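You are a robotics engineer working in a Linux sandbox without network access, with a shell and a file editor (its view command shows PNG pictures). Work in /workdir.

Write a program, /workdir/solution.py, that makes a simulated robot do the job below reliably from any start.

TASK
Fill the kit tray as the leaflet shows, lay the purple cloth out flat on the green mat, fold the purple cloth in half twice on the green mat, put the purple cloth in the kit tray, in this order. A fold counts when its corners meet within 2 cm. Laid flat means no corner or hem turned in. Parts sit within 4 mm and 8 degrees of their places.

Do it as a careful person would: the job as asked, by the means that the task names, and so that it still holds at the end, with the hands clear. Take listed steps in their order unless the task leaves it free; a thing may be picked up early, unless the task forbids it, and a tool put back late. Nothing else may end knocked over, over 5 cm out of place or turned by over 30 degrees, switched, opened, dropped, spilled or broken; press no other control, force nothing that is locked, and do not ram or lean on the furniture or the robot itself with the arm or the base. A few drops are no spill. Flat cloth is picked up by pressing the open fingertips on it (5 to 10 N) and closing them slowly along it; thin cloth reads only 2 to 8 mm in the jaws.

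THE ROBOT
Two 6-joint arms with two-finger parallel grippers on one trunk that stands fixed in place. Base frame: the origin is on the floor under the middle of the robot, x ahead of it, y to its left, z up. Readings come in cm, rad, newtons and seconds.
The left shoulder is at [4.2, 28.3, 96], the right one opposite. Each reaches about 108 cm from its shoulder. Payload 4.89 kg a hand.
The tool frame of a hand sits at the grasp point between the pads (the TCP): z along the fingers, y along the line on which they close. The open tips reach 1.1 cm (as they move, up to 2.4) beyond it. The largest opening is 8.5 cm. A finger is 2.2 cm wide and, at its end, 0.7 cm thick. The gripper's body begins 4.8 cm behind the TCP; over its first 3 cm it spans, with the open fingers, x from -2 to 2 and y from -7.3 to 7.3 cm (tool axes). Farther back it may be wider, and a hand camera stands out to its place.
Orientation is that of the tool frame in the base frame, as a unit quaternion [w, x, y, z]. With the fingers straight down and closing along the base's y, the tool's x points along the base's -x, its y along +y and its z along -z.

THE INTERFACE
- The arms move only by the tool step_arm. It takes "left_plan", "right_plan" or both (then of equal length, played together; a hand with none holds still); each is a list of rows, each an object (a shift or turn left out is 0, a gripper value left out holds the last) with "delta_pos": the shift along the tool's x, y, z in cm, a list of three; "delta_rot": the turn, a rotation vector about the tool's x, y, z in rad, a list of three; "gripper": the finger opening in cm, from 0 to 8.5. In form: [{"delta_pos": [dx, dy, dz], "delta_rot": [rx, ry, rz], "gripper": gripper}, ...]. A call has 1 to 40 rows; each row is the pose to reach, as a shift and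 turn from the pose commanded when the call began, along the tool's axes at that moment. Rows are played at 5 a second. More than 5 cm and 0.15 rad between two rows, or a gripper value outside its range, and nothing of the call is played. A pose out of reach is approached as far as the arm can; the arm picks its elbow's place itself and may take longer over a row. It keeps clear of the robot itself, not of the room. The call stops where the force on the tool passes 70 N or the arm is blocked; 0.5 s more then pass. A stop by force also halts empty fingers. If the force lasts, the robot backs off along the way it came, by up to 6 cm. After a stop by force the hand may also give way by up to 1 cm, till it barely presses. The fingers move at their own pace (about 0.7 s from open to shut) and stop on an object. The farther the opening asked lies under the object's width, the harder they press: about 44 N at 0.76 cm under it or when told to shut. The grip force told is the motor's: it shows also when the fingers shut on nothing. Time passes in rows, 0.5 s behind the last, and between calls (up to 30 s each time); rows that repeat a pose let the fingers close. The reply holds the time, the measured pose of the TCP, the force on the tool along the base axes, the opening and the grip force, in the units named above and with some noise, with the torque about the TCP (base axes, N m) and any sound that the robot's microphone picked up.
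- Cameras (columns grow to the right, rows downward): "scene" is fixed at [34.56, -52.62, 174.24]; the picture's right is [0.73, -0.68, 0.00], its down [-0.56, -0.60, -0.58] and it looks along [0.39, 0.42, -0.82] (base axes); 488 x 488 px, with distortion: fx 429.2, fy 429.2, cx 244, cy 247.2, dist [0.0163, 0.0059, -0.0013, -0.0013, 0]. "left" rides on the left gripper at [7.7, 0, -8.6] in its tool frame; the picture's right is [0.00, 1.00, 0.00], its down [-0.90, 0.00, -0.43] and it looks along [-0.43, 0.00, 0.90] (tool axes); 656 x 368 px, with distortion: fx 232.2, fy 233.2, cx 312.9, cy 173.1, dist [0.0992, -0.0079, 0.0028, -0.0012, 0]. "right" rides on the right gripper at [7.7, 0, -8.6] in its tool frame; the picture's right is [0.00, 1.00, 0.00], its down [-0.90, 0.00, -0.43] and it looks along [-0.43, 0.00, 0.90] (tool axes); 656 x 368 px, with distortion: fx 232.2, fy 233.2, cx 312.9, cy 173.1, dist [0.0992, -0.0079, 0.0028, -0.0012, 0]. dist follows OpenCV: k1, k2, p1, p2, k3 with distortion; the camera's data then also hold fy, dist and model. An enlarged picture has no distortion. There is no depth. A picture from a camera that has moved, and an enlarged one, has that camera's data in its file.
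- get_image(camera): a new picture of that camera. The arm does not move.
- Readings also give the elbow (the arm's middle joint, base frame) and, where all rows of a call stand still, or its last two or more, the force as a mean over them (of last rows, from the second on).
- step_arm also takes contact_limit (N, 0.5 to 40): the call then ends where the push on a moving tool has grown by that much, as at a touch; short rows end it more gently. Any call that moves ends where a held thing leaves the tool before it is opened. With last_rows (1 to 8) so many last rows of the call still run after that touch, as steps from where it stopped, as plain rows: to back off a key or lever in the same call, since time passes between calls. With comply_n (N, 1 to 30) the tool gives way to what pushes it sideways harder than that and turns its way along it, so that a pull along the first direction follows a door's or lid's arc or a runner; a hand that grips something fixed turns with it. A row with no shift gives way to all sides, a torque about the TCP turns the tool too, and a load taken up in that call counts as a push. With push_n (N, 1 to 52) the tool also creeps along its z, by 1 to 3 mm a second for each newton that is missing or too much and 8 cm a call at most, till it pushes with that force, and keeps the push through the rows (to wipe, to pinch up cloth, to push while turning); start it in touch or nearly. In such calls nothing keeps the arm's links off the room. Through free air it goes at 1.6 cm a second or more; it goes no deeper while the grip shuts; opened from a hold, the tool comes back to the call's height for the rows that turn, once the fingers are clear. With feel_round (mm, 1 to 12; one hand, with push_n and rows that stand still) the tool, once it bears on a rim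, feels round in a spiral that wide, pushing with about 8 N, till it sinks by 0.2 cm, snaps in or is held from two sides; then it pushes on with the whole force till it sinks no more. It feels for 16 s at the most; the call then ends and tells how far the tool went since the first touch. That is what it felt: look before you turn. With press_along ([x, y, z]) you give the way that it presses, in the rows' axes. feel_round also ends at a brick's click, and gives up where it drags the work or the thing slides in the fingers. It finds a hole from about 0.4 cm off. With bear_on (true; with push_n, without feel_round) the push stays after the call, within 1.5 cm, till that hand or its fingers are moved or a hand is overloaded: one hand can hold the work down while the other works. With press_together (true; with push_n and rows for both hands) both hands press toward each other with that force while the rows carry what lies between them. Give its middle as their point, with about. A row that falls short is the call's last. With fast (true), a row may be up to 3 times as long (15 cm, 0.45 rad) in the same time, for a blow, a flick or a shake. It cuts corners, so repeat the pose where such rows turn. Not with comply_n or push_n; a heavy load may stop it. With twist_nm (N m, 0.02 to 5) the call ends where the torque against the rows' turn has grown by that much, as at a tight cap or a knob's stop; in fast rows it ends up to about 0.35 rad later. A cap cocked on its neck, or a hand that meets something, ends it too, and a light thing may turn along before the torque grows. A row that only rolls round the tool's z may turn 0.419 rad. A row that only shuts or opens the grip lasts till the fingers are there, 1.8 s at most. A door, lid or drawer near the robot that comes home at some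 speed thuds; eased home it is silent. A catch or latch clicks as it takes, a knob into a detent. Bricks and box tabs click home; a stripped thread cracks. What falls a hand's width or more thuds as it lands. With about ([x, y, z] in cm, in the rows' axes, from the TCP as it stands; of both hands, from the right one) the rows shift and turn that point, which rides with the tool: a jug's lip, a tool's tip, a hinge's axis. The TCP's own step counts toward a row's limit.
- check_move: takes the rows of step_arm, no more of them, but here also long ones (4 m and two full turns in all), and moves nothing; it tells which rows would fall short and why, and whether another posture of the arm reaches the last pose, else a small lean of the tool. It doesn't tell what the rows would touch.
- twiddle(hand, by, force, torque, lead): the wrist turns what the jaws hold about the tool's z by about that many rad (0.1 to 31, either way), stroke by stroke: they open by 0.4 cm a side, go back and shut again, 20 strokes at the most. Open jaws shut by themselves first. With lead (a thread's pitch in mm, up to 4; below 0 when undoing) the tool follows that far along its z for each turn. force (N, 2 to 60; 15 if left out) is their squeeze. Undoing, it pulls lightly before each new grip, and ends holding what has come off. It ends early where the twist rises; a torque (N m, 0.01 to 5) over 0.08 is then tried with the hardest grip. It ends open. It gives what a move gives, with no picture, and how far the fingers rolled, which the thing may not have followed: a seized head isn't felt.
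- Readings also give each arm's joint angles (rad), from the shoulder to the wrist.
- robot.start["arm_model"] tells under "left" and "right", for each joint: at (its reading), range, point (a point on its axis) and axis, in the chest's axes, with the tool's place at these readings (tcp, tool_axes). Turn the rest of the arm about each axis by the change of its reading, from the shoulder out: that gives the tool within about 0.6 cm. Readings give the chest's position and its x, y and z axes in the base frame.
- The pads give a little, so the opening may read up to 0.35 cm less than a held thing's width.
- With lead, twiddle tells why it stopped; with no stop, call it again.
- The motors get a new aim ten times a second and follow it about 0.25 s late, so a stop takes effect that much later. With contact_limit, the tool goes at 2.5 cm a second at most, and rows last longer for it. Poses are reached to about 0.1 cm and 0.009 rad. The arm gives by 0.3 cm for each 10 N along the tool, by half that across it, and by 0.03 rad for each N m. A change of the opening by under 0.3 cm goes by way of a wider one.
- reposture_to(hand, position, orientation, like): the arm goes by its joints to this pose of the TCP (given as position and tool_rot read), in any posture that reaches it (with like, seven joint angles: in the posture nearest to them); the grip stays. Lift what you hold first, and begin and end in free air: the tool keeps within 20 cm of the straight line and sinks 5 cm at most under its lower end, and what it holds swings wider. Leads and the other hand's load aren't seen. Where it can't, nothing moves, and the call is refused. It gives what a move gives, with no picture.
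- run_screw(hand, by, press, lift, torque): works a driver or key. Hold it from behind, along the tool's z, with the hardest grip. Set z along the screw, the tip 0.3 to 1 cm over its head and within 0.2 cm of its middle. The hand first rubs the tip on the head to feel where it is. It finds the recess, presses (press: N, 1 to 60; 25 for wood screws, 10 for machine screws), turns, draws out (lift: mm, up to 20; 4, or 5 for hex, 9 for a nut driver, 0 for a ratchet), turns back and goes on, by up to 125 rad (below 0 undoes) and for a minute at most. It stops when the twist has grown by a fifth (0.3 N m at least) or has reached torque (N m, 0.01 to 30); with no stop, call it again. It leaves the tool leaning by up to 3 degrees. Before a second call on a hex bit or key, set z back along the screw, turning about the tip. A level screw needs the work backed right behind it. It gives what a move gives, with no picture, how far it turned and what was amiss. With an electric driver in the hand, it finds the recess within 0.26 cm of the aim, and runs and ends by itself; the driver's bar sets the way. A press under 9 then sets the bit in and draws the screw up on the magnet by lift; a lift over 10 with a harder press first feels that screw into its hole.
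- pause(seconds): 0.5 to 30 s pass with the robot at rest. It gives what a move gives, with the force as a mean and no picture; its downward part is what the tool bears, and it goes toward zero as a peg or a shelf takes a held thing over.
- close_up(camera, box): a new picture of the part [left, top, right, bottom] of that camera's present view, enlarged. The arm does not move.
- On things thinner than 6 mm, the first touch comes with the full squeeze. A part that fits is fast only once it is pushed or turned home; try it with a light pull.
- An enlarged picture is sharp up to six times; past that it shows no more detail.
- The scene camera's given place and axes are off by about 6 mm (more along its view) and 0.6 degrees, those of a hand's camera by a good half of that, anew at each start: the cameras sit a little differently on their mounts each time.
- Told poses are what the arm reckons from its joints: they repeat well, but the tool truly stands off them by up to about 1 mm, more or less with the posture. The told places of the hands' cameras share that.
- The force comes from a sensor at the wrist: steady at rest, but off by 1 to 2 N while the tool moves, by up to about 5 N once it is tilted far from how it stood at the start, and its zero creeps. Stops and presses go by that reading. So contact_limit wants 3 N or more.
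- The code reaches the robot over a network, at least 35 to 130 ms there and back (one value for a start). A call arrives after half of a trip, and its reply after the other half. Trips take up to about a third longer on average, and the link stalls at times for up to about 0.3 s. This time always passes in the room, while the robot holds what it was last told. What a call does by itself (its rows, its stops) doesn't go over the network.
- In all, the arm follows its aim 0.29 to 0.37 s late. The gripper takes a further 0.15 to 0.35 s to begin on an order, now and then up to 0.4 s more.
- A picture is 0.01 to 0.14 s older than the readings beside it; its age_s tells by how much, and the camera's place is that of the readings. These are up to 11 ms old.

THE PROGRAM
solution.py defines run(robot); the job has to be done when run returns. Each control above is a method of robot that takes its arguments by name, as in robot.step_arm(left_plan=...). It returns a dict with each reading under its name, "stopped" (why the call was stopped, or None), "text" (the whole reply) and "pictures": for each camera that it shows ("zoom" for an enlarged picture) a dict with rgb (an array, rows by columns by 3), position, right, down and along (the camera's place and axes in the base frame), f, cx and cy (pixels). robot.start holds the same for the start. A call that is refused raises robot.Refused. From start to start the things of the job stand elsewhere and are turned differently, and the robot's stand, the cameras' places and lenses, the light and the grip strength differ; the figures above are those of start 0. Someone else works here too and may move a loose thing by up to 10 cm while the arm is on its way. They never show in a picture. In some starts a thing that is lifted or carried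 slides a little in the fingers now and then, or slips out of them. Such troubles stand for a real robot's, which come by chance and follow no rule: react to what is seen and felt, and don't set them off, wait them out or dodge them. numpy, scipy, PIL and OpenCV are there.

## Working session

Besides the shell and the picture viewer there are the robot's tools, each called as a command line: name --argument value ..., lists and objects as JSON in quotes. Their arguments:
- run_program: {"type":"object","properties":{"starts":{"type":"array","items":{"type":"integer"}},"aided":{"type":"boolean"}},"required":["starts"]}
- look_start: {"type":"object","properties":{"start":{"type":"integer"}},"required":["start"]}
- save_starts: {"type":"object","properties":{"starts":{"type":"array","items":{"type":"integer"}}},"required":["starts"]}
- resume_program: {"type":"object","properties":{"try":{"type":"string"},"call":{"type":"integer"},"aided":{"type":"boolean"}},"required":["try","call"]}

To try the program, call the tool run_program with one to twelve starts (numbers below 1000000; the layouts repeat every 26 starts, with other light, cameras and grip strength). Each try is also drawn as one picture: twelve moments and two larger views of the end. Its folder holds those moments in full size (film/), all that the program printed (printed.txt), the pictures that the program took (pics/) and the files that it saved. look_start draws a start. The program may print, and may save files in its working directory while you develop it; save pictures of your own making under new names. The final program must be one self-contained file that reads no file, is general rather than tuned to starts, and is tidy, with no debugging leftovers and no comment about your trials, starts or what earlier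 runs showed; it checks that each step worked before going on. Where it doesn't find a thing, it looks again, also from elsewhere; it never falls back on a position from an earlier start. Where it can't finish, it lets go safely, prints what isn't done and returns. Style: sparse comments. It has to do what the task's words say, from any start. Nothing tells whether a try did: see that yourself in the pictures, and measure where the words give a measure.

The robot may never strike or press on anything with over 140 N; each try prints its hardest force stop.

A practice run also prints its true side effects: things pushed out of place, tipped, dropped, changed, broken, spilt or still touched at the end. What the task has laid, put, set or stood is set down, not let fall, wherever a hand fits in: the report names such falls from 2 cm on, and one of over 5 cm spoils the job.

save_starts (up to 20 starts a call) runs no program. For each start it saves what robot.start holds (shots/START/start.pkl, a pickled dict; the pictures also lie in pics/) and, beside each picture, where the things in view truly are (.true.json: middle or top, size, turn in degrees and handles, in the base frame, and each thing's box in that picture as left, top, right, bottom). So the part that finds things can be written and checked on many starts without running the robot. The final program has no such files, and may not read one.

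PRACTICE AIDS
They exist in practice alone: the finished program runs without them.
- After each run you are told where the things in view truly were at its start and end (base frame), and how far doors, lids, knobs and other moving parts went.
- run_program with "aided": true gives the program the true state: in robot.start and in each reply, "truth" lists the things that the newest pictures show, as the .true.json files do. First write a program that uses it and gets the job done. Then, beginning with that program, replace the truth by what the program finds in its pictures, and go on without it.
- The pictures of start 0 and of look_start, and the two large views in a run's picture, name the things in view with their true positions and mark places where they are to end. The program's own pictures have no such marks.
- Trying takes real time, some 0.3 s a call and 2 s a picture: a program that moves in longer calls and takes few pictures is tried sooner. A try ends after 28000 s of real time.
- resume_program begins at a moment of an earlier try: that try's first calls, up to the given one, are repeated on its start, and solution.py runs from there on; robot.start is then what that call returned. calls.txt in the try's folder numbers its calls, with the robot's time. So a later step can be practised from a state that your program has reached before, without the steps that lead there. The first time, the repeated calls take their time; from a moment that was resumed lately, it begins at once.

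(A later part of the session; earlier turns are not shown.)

View /workdir/tmp/m.png

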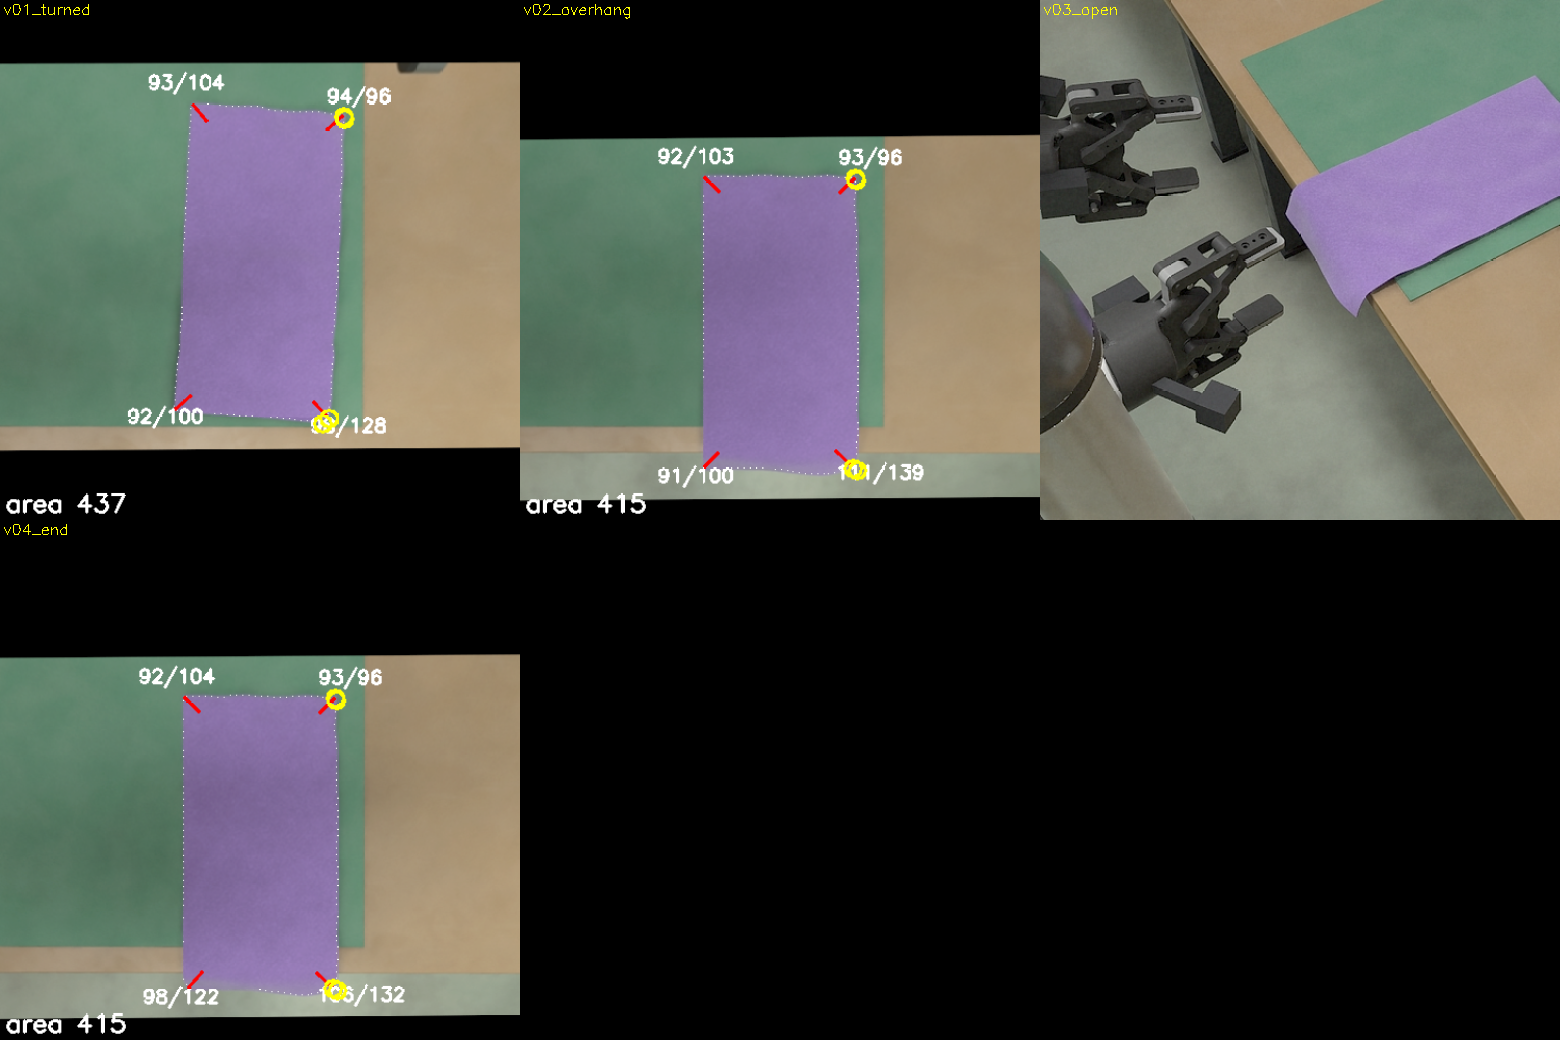

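```bash
cd /workdir && wc -l src/*.py && cat src/base.py
```

```text
   284 src/base.py
   445 src/cloth_act.py
   104 src/cloth_see.py
    74 src/dbg.py
   156 src/find.py
   126 src/fold.py
   499 src/kit.py
    35 src/main.py
   222 src/see.py
    20 src/t_cloth.py
    33 src/t_explore.py
    70 src/t_f2.py
    16 src/t_kit.py
    12 src/t_leaf.py
    32 src/t_ply.py
    29 src/t_resume.py
    20 src/t_side.py
    15 src/t_slide.py
    32 src/t_stow.py
    10 src/t_unfold.py
  2234 total
from copy import copy
from types import SimpleNamespace

import numpy as np
import cv2
from scipy.ndimage import gaussian_filter1d, minimum_filter1d
from scipy.optimize import least_squares
from scipy.spatial.transform import Rotation

HANDS = ("left", "right")
TIP = 2.35
UP = np.array([0.0, 0.0, 1.0])
REST = {"left": np.array([56.0, 42.0, 104.0]), "right": np.array([56.0, -38.0, 104.0])}
OUTWARD = {"left": 1.0, "right": -1.0}
ARM_RADIUS = 4.5
HAND_SHAPE = np.array([[0, y, z, radius] for y, z, radius in ((1.8, 1.2, 1.3), (2.5, -1.5, 1.5), (3.5, -4.5, 2.2), (3.0, -7.5, 2.5)) for y in (y, -y)]
                      + [[0, 0, -11, 4.0], [7.9, 0, -9.5, 2.2], [5.5, 0, -13, 1.5], [-4.5, 0, -15, 2.3]])


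def unit(v):
    v = np.asarray(v, float)
    return v / max(np.linalg.norm(v), 1e-9)


def turn(vector):
    return cv2.Rodrigues(np.asarray(vector, float))[0]


def turn_vector(matrix):
    return Rotation.from_matrix(matrix).as_rotvec()


def heading(angle):
    return np.array([np.cos(angle), np.sin(angle), 0.0])


def angle_of(vector):
    return np.arctan2(vector[1], vector[0])


def wrap(angle, period=2 * np.pi):
    return (angle + period / 2) % period - period / 2


def at(xy, z):
    return np.array([xy[0], xy[1], z], float)


def down_pose(yaw=0.0, lean=0.0, toward=None):
    """Fingers down, the camera behind them as seen along yaw; the tips lean toward a heading."""
    toward = yaw if toward is None else toward
    return turn(-lean * heading(toward + np.pi / 2)) @ turn(yaw * UP) @ np.diag([-1.0, 1.0, -1.0])


def pose_angles(rot):
    """The yaw and the lean (a level rotation vector) of a tool orientation."""
    axis = np.cross(-UP, rot[:, 2])
    lean = unit(axis) * np.arctan2(np.linalg.norm(axis), -rot[2, 2])
    ahead = -(turn(-lean) @ rot)[:, 0]
    return np.arctan2(ahead[1], ahead[0]), lean


def blend(start, end):
    """Orientations between two, by the way that never winds the wrist through its back."""
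    (yaw0, lean0), (yaw1, lean1) = pose_angles(start), pose_angles(end)
    size = abs(yaw1 - yaw0) + np.linalg.norm(lean1 - lean0)
    return size, lambda t: turn(lean0 + t * (lean1 - lean0)) @ down_pose(yaw0 + t * (yaw1 - yaw0))


def tip_offset(rot):
    """From the TCP to where the shut fingertips meet a level surface."""
    return rot @ np.array([-0.9 * np.tanh(rot[2, 0] / 0.12), -0.5 * np.tanh(rot[2, 1] / 0.12), TIP])


class Slipped(Exception):
    """What a hand carried has left it, or the hand was stopped on its way."""


class Stuck(Exception):
    """A step of the job cannot be done."""


class Camera:
    def __init__(self, picture, gains=1.0):
        self.rgb = (picture["rgb"] * gains).astype(np.float32)
        self.position = np.array(picture["position"], float)
        self.axes = np.column_stack([picture["right"], picture["down"], picture["along"]]).astype(float)
        self.matrix = np.array([[picture["f"], 0, picture["cx"]], [0, picture.get("fy", picture["f"]), picture["cy"]], [0, 0, 1.0]])
        self.dist = np.array(picture.get("dist", np.zeros(5)), float)
        self.image = cv2.GaussianBlur(self.rgb, (0, 0), 0.8)

    def fixed(self, fix):
        """The same picture from a camera shifted and turned along its own axes."""
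        camera = copy(self)
        camera.position, camera.axes = self.position + self.axes @ fix[:3], self.axes @ turn(fix[3:])
        return camera

    def project(self, points):
        local = (np.asarray(points, float) - self.position) @ self.axes
        depth = np.maximum(local[..., 2], 1e-3)
        x, y = local[..., 0] / depth, local[..., 1] / depth
        if self.dist.any():
            k1, k2, p1, p2, k3 = self.dist
            r2 = np.minimum(x * x + y * y, 4.0)
            gain = 1 + r2 * (k1 + r2 * (k2 + r2 * k3))
            x, y = x * gain + 2 * p1 * x * y + p2 * (r2 + 2 * x * x), y * gain + p1 * (r2 + 2 * y * y) + 2 * p2 * x * y
        return np.stack([x * self.matrix[0, 0] + self.matrix[0, 2], y * self.matrix[1, 1] + self.matrix[1, 2]], -1)

    def rays(self, pixels):
        pixels = np.asarray(pixels, float)
        flat = cv2.undistortPoints(pixels.reshape(-1, 1, 2), self.matrix, self.dist).reshape(-1, 2)
        rays = np.column_stack([flat, np.ones(len(flat))]) @ self.axes.T
        return (rays / np.linalg.norm(rays, axis=1, keepdims=True)).reshape(pixels.shape[:-1] + (3,))

    def on_level(self, pixels, z):
        rays = self.rays(pixels)
        return self.position + rays * ((z - self.position[2]) / np.minimum(rays[..., 2:], -1e-3))


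class Reach:
    """Where an arm's links lie and what it reaches with its elbow up, from the arm's model."""

    def __init__(self, model, chest):
        points = np.array(model["point"]) + chest
        across = np.array(model["axis"][1])
        flat = points - np.outer((points - points[0]) @ across, across)
        wrist = points[5] + np.dot(points[6] - points[5], model["axis"][5]) * np.array(model["axis"][5])
        self.base = points[0]
        self.offset = (wrist - self.base) @ across
        self.upper, self.fore = np.linalg.norm(flat[3] - flat[1]), np.linalg.norm(flat[4] - flat[3])
        self.link = np.linalg.norm(wrist - points[5])
        self.hand = np.linalg.norm(np.array(model["tcp"]) + chest - wrist)

    def bearing(self, point):
        return np.arctan2(point[1] - self.base[1], point[0] - self.base[0])

    def joints(self, position, rot):
        """The arm's azimuth and its three wrist joints, from the hand inward."""
        wrist = position - self.hand * rot[:, 2]
        azimuth = self.bearing(wrist) - np.arcsin(self.offset / max(np.linalg.norm((wrist - self.base)[:2]), 20))
        across = heading(azimuth + np.pi / 2)
        middle = wrist - self.link * unit(np.cross(rot[:, 2], across))
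        return azimuth, wrist, middle, middle - self.offset * across

    def allows(self, position, rot, spare=0.0):
        azimuth, _, _, inner = self.joints(position, rot)
        if abs(rot[:, 2] @ heading(azimuth + np.pi / 2)) > 0.9 or abs(wrap(pose_angles(rot)[0] - azimuth)) > 2.7:
            return False
        return np.linalg.norm(inner - self.base) < self.upper + self.fore - 0.7 - spare

    def spheres(self, position, rot):
        """Rows of x, y, z and radius that cover the hand (first) and the arm up to the elbow."""
        azimuth, wrist, middle, inner = self.joints(position, rot)
        span = min(np.linalg.norm(inner - self.base), self.upper + self.fore - 1e-3)
        bend = np.arccos((self.upper ** 2 + span ** 2 - self.fore ** 2) / (2 * self.upper * span))
        elbow = self.base + self.upper * turn(-bend * heading(azimuth + np.pi / 2)) @ unit(inner - self.base)
        links = ((position - 14 * rot[:, 2], wrist - 3 * rot[:, 2], 4), (wrist, middle + 0.3 * (middle - wrist), 4), (middle, inner + 0.2 * (inner - middle), 5), (inner, elbow, 11))
        arm = np.vstack([np.linspace(first, last, count) for first, last, count in links])
        return np.vstack([np.column_stack([position + HAND_SHAPE[:, :3] @ rot.T, HAND_SHAPE[:, 3]]), np.column_stack([arm, np.full(len(arm), ARM_RADIUS)])])

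    def leaning(self, position, yaw, toward=None, least=0.0, most=0.95, ahead=0.0, spare=0.0):
        """The most upright orientation that reaches position with the point so far ahead of the TCP."""
        toward = self.bearing(position) if toward is None else toward
        for lean in np.arange(least, most, 0.03):
            rot = down_pose(yaw, lean, toward)
            if self.allows(position - ahead * rot[:, 2], rot, spare):
                return rot
        return None

    def nearest(self, position, rot):
        """The pose itself, or else leant about the fingertips until the arm reaches it."""
        tip, across = position + TIP * rot[:, 2], heading(self.bearing(position) + np.pi / 2)
        for lean in np.arange(0, 0.8, 0.01):
            leant = turn(-lean * across) @ rot
            if self.allows(tip - TIP * leant[:, 2], leant):
                return tip - TIP * leant[:, 2], leant
        return position, rot


def gap(first, second):
    return (np.linalg.norm(first[:, None, :3] - second[:, :3], axis=-1) - first[:, None, 3] - second[:, 3]).min()


class Body:
    def __init__(self, robot):
        self.robot = robot
        self.state = dict(robot.start)
        chest = np.array(self.state["chest position"])
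        self.reach = {hand: Reach(robot.start["arm_model"][hand], chest) for hand in HANDS}
        self.last = None
        self.gains, self.fixes, self.mounts = {hand: np.ones(3) for hand in HANDS}, {hand: np.zeros(6) for hand in HANDS}, {}

    def p(self, hand):
        return np.array(self.state[hand + "_position"], float)

    def r(self, hand):
        w, x, y, z = self.state[hand + "_tool_rot"]
        return Rotation.from_quat([x, y, z, w]).as_matrix()

    def force(self, hand):
        return np.array(self.state[hand + "_contact_force"], float)

    def opening(self, hand):
        return self.state[hand + "_opening"]

    def step(self, **arguments):
        reply = self.robot.step_arm(**arguments)
        self.state.update(reply)
        self.last = reply
        self.state["stopped"] = reply["stopped"] or next((line for line in reply["text"].splitlines() if "out of reach" in line), None)
        return self.state["stopped"]

    def even(self, paths):
        """The same paths with rows put in wherever a step is too long."""
        before = {hand: (self.p(hand), self.r(hand)) for hand in paths}
        evened = {hand: [] for hand in paths}
        for i in range(max(len(rows) for rows in paths.values())):
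            ends = {hand: rows[min(i, len(rows) - 1)] for hand, rows in paths.items()}
            steps = {hand: (ends[hand][0] - before[hand][0], turn_vector(ends[hand][1] @ before[hand][1].T)) for hand in paths}
            count = 1 + int(max(max(np.linalg.norm(shift) / 4.9, np.linalg.norm(twist) / 0.145) for shift, twist in steps.values()))
            for hand, (shift, twist) in steps.items():
                evened[hand] += [(before[hand][0] + shift * k / count, turn(twist * k / count) @ before[hand][1], ends[hand][2]) for k in range(1, count + 1)]
                before[hand] = ends[hand][:2]
        return evened

    def play(self, paths, **options):
        """paths: per hand, rows of (position, rotation, opening or None) in the base frame."""
        paths = self.even(paths)
        count = max(len(rows) for rows in paths.values())
        for first in range(0, count, 40):
            plans = {}
            for hand, rows in paths.items():
                p, r = self.p(hand), self.r(hand)
                plan = []
                for i in range(first, min(first + 40, count)):
                    position, rot, grip = rows[min(i, len(rows) - 1)]
                    row = {"delta_pos": (r.T @ (position - p)).tolist(), "delta_rot": turn_vector(r.T @ rot).tolist()}
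                    if grip is not None:
                        row["gripper"] = float(grip)
                    plan.append(row)
                plans[hand + "_plan"] = plan
            stopped = self.step(**plans, **options)
            if stopped:
                return stopped
        return None

    def move(self, goals, speed=20.0, **options):
        """goals: per hand, a list of (position, rotation, opening); None keeps a value."""
        paths = {hand: [] for hand in goals}
        now = {hand: (self.p(hand), self.r(hand)) for hand in goals}
        for leg in range(max(len(g) for g in goals.values())):
            ends, count = {}, 1
            for hand, legs in goals.items():
                position, rot, grip = legs[min(leg, len(legs) - 1)]
                position = now[hand][0] if position is None else np.asarray(position, float)
                rot = now[hand][1] if rot is None else rot
                size, between = blend(now[hand][1], rot)
                ends[hand] = position, rot, grip, between
                count = max(count, int(np.ceil(np.linalg.norm(position - now[hand][0]) * 5 / speed)), int(np.ceil(size / 0.12)))
            for hand, (position, rot, grip, between) in ends.items():
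                p = now[hand][0]
                for i in range(1, count + 1):
                    paths[hand].append((*self.reach[hand].nearest(p + (position - p) * i / count, between(i / count)), grip))
                now[hand] = position, rot
        return self.play(paths, **options)

    def go(self, hand, position=None, rot=None, grip=None, **options):
        return self.move({hand: [(position, rot, grip)]}, **options)

    def picture(self, hand):
        self.last = self.robot.get_image(camera=hand)
        camera = Camera(self.last["pictures"][hand], self.gains[hand])
        self.mounts[hand] = camera, self.p(hand), self.r(hand)
        return camera.fixed(self.fixes[hand])

    def close_up(self, hand, points, margin=10):
        """An enlarged picture of the part of the view that holds the points."""
        camera, position, rot = self.mounts[hand]
        pixels = camera.project(position + (np.asarray(points) - self.p(hand)) @ self.r(hand) @ rot.T)
        size = np.array(camera.rgb.shape[1::-1])
        low = np.clip(pixels.min(0) - margin, 0, size - 40)
        box = [*low, *np.clip(pixels.max(0) + margin, low + 40, size)]
        self.last = self.robot.close_up(camera=hand, box=[int(v) for v in box])
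        return Camera(self.last["pictures"]["zoom"], self.gains[hand]).fixed(self.fixes[hand])
```

```bash
cd /workdir && cat src/t_f2.py src/t_resume.py src/main.py tmp/build.sh tmp/build2.sh
```

```text
OVERHANG, CLAMP_GAP, SPLAY = 3.4, 0.9, 0.2

def spread_of(t):
    c = np.array(t['own_corners'])
    return round(float(np.linalg.norm(c[:, None, :2] - c[:, :2], axis=-1).max()), 1)

def clamp_pose(hand, pitch=0.0):
    toward = -OUTWARD[hand] * SPLAY
    return turn(pitch * heading(np.pi / 2)) @ down_pose(toward - OUTWARD[hand] * np.pi / 2, np.pi / 2, toward)

def clamp_goal(hand, tip, pitch=0.0, grip=None):
    rot = clamp_pose(hand, pitch)
    return tip - TIP * rot[:, 2], rot, grip

def shot(w, name, point, half=22):
    save(name, zoom_at(w.body, 'scene', point, half).rgb)

def clamp(w, points):
    body = w.body
    body.move({hand: [clamp_goal(hand, at(point + [-x, OUTWARD[hand] * y], w.level + z), pitch, 7.5) for x, y, z, pitch in ((6, 6, 22, 0.8), (7, 1, 6, 0), (5, 0, -0.6, 0))] for hand, point in points.items()}, speed=20)
    say(body, 'before clamp')
    body.move({hand: [clamp_goal(hand, at(point, w.level - 0.6))] for hand, point in points.items()}, speed=4, contact_limit=4)
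    say(body, 'at clamp')
    shot(w, 'open', w.tip('right'))
    body.move({hand: [clamp_goal(hand, at(point, w.level + z), 0, grip) for z, grip in ((-0.6, 6), (-0.5, 4.5), (-0.3, 3), (-0.1, 1.5), (0, 0))] for hand, point in points.items()})
    body.step(**{hand + "_plan": [{"gripper": 0.0}] for hand in points})
    say(body, 'clamped', truth(body, 'purple cloth')['own_corners'])

def fold_over(w, outline):
    body = w.body
    far, near = side_middle(outline, 0), side_middle(outline, np.pi)
    way = unit(far - near)
    corners = outline.quad()[0]
    ends = sorted(corners[np.argsort(corners[:, 0])[2:]], key=lambda corner: -corner[1])
    ends = {hand: end + 2.0 * unit(far - end) for hand, end in zip(HANDS, ends)}
    free = {hand: (end[0] - w.edge + CLAMP_GAP) / way[0] for hand, end in ends.items()}
    starts = {hand: ends[hand] - free[hand] * way for hand in HANDS}
    stops = {hand: ends[hand] - (SIDE - free[hand]) * way for hand in HANDS}
    last = next(pitch for pitch in np.arange(2.2, 0.8, -0.05) if all(body.reach[hand].allows(*clamp_goal(hand, at(stops[hand], w.level + z), pitch)[:2], 0.5) for hand in HANDS for z in (0, 5)))
    log('free', free, 'last', last, 'clear', w.clearance({hand: clamp_goal(hand, at(starts[hand], w.level)) for hand in HANDS}), w.clearance({hand: clamp_goal(hand, at(stops[hand], w.level), last) for hand in HANDS}))
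    clamp(w, starts)
    height = 0.42 * np.linalg.norm(stops['left'] - starts['left'])
    arc_ = lambda angles: {hand: [clamp_goal(hand, at(starts[hand] + (stops[hand] - starts[hand]) * (1 - np.cos(angle)) / 2, w.level + 0.9 + height * np.sin(angle)), min(1.1 * angle, last)) for angle in angles] for hand in HANDS}
    w.carry(arc_(np.linspace(0, np.pi, 13)[:7]), speed=8)
    shot(w, 'top', w.tip('right'))
    w.carry(arc_(np.linspace(0, np.pi, 13)[7:]), speed=8)
    say(body, 'over', truth(body, 'purple cloth')['own_corners'])
    shot(w, 'over', w.tip('right'))
    w.let_go(HANDS, 2.5)

def run(robot):
    w, folds = restore(robot)
    body = w.body
    outline = w.look()
    lane = np.clip(0, w.mat[1] - 8, w.mat[1] + 8)
    way = angle_of(side_middle(outline, 0) - side_middle(outline, np.pi))
    w.slide(outline.quad()[0].mean(0), way, np.array([w.edge + 18, lane]), np.pi / 2)
    outline = w.look(); w.note('turned')
    near = side_middle(outline, np.pi)
    way = angle_of(near - side_middle(outline, 0))
    w.slide(near - 5.5 * heading(way)[:2], way, np.array([w.edge + 5.5 - OVERHANG, lane]), np.pi)
    outline = w.look(); w.note('overhang')
    try:
        fold_over(w, outline)
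    except Slipped:
        print('slipped')
    w.look(); w.note('end')
    print(spread_of(w.truth), round(time.time() - T0))
    print(open('log.txt').read())

LIMIT = 250
def restore(robot):
    import pickle, glob
    prepare(robot)
    b = Body(robot)
    now = b.state['time_s']
    d, folds = min(((abs(float(l.split()[1]) - now), d, f) for d, n, f in POINTS for l in open(f'/workdir/runs/{d}/calls.txt') if l.split()[0] == str(n)))[1:]
    log('resumed', d, now)
    b.gains, b.fixes, foot, axes, edge, places, home = pickle.load(open(f'/workdir/runs/{d}/state.pkl', 'rb'))
    pickle.dump((b.gains, b.fixes, foot, axes, edge, places, home), open('state.pkl', 'wb'))
    import shutil, os
    if os.path.exists(f'/workdir/runs/{d}/survey.pkl'):
        shutil.copy(f'/workdir/runs/{d}/survey.pkl', 'survey.pkl')
    kit = Kit(b, Place(foot, axes), edge)
    kit.places = {n: Place(*p) for n, p in places.items()}
    kit.home, kit.packed = Place(*home), ['block', *PARTS]
    w = Folder(kit)
    w.where = w.mat
    return w, folds

def run(robot):
    w, folds = restore(robot)
    try:
        w.finish(folds)
        print('done')
    except Stuck as e:
        print('stuck', e)
POINTS = eval(open('/workdir/tmp/points.txt').read())


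def stand_back(body, level):
    """Set down what a hand still grips, and take both hands out of the way."""
    for hand in HANDS:
        if body.state[hand + "_grip_force"] > 5 and body.opening(hand) > 0.03:
            body.go(hand, at(body.p(hand), level + TIP), contact_limit=3)
            body.step(**{hand + "_plan": [{"gripper": min(body.opening(hand) + 2.0, 8.5)}]})
        if body.p(hand)[2] < level + 20:
            body.go(hand, at(body.p(hand), level + 20))
        body.go(hand, REST[hand], down_pose(), speed=24)


def run(robot):
    prepare(robot)  #DBG
    body, kit = Body(robot), None
    undone = ["fill the kit tray", "lay the cloth flat, fold it twice and put it in the tray", "put the tray back and look it over"]
    try:
        kit = Kit(body, *survey(body))
        kit.fill()
        undone.pop(0)
        kit.clear_mat()
        dump_state(body, kit)  #DBG
        folder = Folder(kit)
        folder.finish()
        undone.pop(0)
        kit.put_tray_back()
        undone = [] if folder.in_tray() else ["the purple cloth no longer lies folded in the tray"]
        undone += [f"the {TITLES[name]} is not seen in its hole" for name in kit.missing()]
    except (Stuck, robot.Refused) as trouble:
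        print(f"Stopped: {trouble}.")
    if kit is not None:
        stand_back(body, kit.level)
    print(body.state['time_s'], round(time.time() - T0))  #DBG
    print("Not done: " + "; ".join(undone) + "." if undone else "Done.")
#!/bin/bash
cd /workdir/src; cat base.py dbg.py see.py find.py kit.py cloth_see.py cloth_act.py $(ls fold.py 2>/dev/null) $1 > ../solution.py; python3 -m py_compile ../solution.py
#!/bin/bash
cd /workdir/src; cat base.py dbg.py see.py find.py kit.py cloth_see.py cloth_act.py fold.py t_resume.py $1 > ../solution.py; python3 -m py_compile ../solution.py
```

```bash
cd /workdir && cat src/fold.py
```

```text
FOLD_BIAS, FOLD_HEIGHT, STOW_INSET, STOW_ASIDE = 0.2, 18.0, 1.2, 1.5
EDGE_PATH = ((-2.5, 18), (-2.5, 9), (4, 5), (11, 3), (17.5, 1.2))
RIM_PATH = ((-4, 19), (-3, 14), (2, 12.7), (7, 10), (11, 6.5), (14, 3.5), (16.3, 1.2))


def is_folded(outline, times):
    """Whether the outline is that of the whole cloth after so many folds with its corners together."""
    return outline.quad()[1] < 0.8 and np.abs(np.sort(outline.sides()) - SIDE / np.array([2, 2, times, times]) - 0.25).max() < 0.85


class Folder(Spreader):
    """Folds the cloth by lifting it along its middle line and drawing it, hanging double, on to the mat."""

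    def ridge_pose(self, hand, point, yaw):
        poses = [rot for _, rot in self.pinch_poses(hand, point, yaw, (0,)) if abs(wrap(pose_angles(rot)[0] - yaw)) < 0.1]
        if not poses:
            raise Stuck("the purple cloth is out of reach")
        return poses[0]

    def middle_line(self, outline, angle, insets):
        """The heading of the middle line that runs about along angle, and a point on it for each hand."""
        ends = side_middle(outline, angle), side_middle(outline, angle + np.pi)
        line = angle + wrap(angle_of(ends[0] - ends[1]) - angle)
        shift = FOLD_BIAS * heading(line + np.pi / 2)
        return line, {hand: end + (shift - OUTWARD[hand] * inset * heading(line))[:2] for hand, end, inset in zip(HANDS, ends, insets)}

    def fold(self, line, grips, lane, least=None):
        """Lift the cloth by a line and lay it down double; the table's edge sweeps its hems back, so that none rolls under."""
        body = self.body
        self.note('fold', [point for point, _ in grips.values()])  #DBG
        if len(self.pinch_firmly(grips, {hand: -OUTWARD[hand] * heading(line)[:2] for hand in HANDS}, least)) < 2:
            self.let_go(HANDS, 4.0)
            return False
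        self.carry({hand: [(body.p(hand) + (self.level + FOLD_HEIGHT - self.tip(hand)[2]) * UP, None, None)] for hand in HANDS}, speed=12)
        self.carry({hand: [(body.p(hand) + 2 * OUTWARD[hand] * heading(line), None, None)] for hand in HANDS}, speed=1.5, contact_limit=3)
        middle, angle, half, _ = self.pair_now()
        say(body, 'hanging', round(2 * half - np.linalg.norm(grips['left'][0] - grips['right'][0]), 2), truth(body, 'purple cloth')['own_corners'])  #DBG
        path = [np.array([self.edge + x, lane, self.level + z]) for x, z in EDGE_PATH]
        stations = [(middle + t * (path[0] - middle), t * (np.pi / 2 - angle)) for t in (0.25, 0.5, 0.75)] + [(point, np.pi / 2 - angle) for point in path]
        self.carry({hand: [tip_goal(point + OUTWARD[hand] * (half - 0.25) * heading(angle + swing), turn(swing * UP) @ body.r(hand)) for point, swing in stations] for hand in HANDS}, speed=10)
        say(body, 'laid double')  #DBG
        self.let_go(HANDS, 4.0)
        self.where = path[-1][:2]
        return True

    def fold_once(self, outline):
        line, points = self.middle_line(outline, np.pi / 2, (2.2, 2.2))
        grips = {hand: (point, self.ridge_pose(hand, point, line - np.pi * (hand == "left"))) for hand, point in points.items()}
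        return self.fold(line, grips, self.mat[1])

    def fold_again(self, outline):
        """The hands stand one behind the other here, and lean apart as little as they can."""
        line, points = self.middle_line(outline, 0.0, (2.5, 2.0))
        for near in np.arange(0.25, 0.9, 0.05):
            for far in np.arange(-0.3, 0.35, 0.05):
                grips = {hand: (points[hand], down_pose(line, lean)) for hand, lean in zip(HANDS, (far, near))}
                goals = {hand: tip_goal(at(point, self.level), rot) for hand, (point, rot) in grips.items()}
                if all(self.body.reach[hand].allows(goals[hand][0] + z * UP, goals[hand][1], 1.0) for hand in HANDS for z in (0, FOLD_HEIGHT)) and self.clearance(goals) > 1.3:
                    self.body.go("left", at(points["left"], self.level + 20), grips["left"][1], speed=24)
                    return self.fold(line, grips, np.clip(0, self.mat[1] - 8, self.mat[1] + 8), {"right": TWO_FOLDS})
        raise Stuck("the folded cloth is out of reach")

    def stow(self, outline):
        """Take the folded cloth by its fold and draw it over the rim into the tray; False if it was not pinched up."""
        body = self.body
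        spine, inward = side_middle(outline, 0), unit(side_middle(outline, np.pi) - side_middle(outline, 0))
        yaw = angle_of(-inward) + np.pi / 2
        point = spine + STOW_INSET * inward - STOW_ASIDE * heading(yaw)[:2]
        self.note('stow', [point])  #DBG
        body.go("left", REST["left"], down_pose(), speed=24)
        tray = self.kit.locate("tray")
        body.go("right", *self.carried("right", at(point, self.level + 14), yaw)[:2], PINCH, speed=24)
        if not self.pinch_firmly({"right": (point, self.ridge_pose("right", point, yaw))}, {"right": inward}, {"right": TWO_FOLDS}, PINCH / 2 * inward):
            self.let_go(["right"])
            return False
        self.carry({"right": [self.carried("right", at(point, self.level + z), yaw) for z in (20, 28)]}, speed=12)
        say(body, 'hanging', truth(body, 'purple cloth')['own_corners'], hands=['right'])  #DBG
        save('hang', zoom_at(body, 'scene', self.tip('right') - 8 * UP, 14).rgb)  #DBG
        yaw = wrap(tray.yaw + np.pi / 2, np.pi)
        way = heading(yaw - np.pi / 2)
        rim = tray([0, COMPARTMENT, FLOOR]) - TRAY_SIZE[0] / 2 * way - STOW_ASIDE * heading(yaw)
        self.carry({"right": [self.carried("right", rim + s * way + z * UP, yaw) for s, z in ((RIM_PATH[0][0], 28), *RIM_PATH)]}, speed=10)
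        say(body, 'stowed', round(np.degrees(yaw)), hands=['right'])  #DBG
        self.let_go(["right"], 3.0)
        self.where = tray.foot[:2]
        return True

    def in_tray(self):
        tray = self.kit.locate("tray")
        outline = cloth_outline(self.body.picture("right"), self.level + 0.1)
        if outline is None:
            return False
        outline = self.look_closely("right", outline, 'in tray')
        self.note('tray')  #DBG
        return is_folded(outline, 2) and np.abs((outline.points - tray([0, COMPARTMENT, 0])[:2]) @ tray.axes[:2, :2]).max() < 10.9

    def advance(self, outline, folds):
        """Take the next step with the cloth, which has had so many folds; gives their new number, 3 once it is in the tray."""
        if self.is_flat(outline) and not self.untidy_corners(outline):
            self.trail, self.released, self.failed, self.best, self.stale = None, [], [], 0.0, 0
            if self.on_mat(outline):
                self.rubs = []
                return int(self.fold_once(outline))
            self.recentre(outline)
        elif folds == 1 and is_folded(outline, 1):
            return 1 + self.fold_again(outline)
        elif folds == 2 and is_folded(outline, 2) and self.on_mat(outline):
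            return 2 if not self.stow(outline) else 3 * self.in_tray()
        else:
            self.open_further(outline)
        return 0

    def finish(self, folds=0):
        for _ in range(90):
            try:
                folds = self.advance(self.look(), folds)
            except (Slipped, self.body.robot.Refused):
                self.set_down()
                folds, self.trail, self.released, self.failed = 0, None, [], []
            if folds == 3:
                return
            if time.time() - T0 > LIMIT and not folds:  #DBG
                break  #DBG
        raise Stuck("the purple cloth is not folded and in the tray")
```

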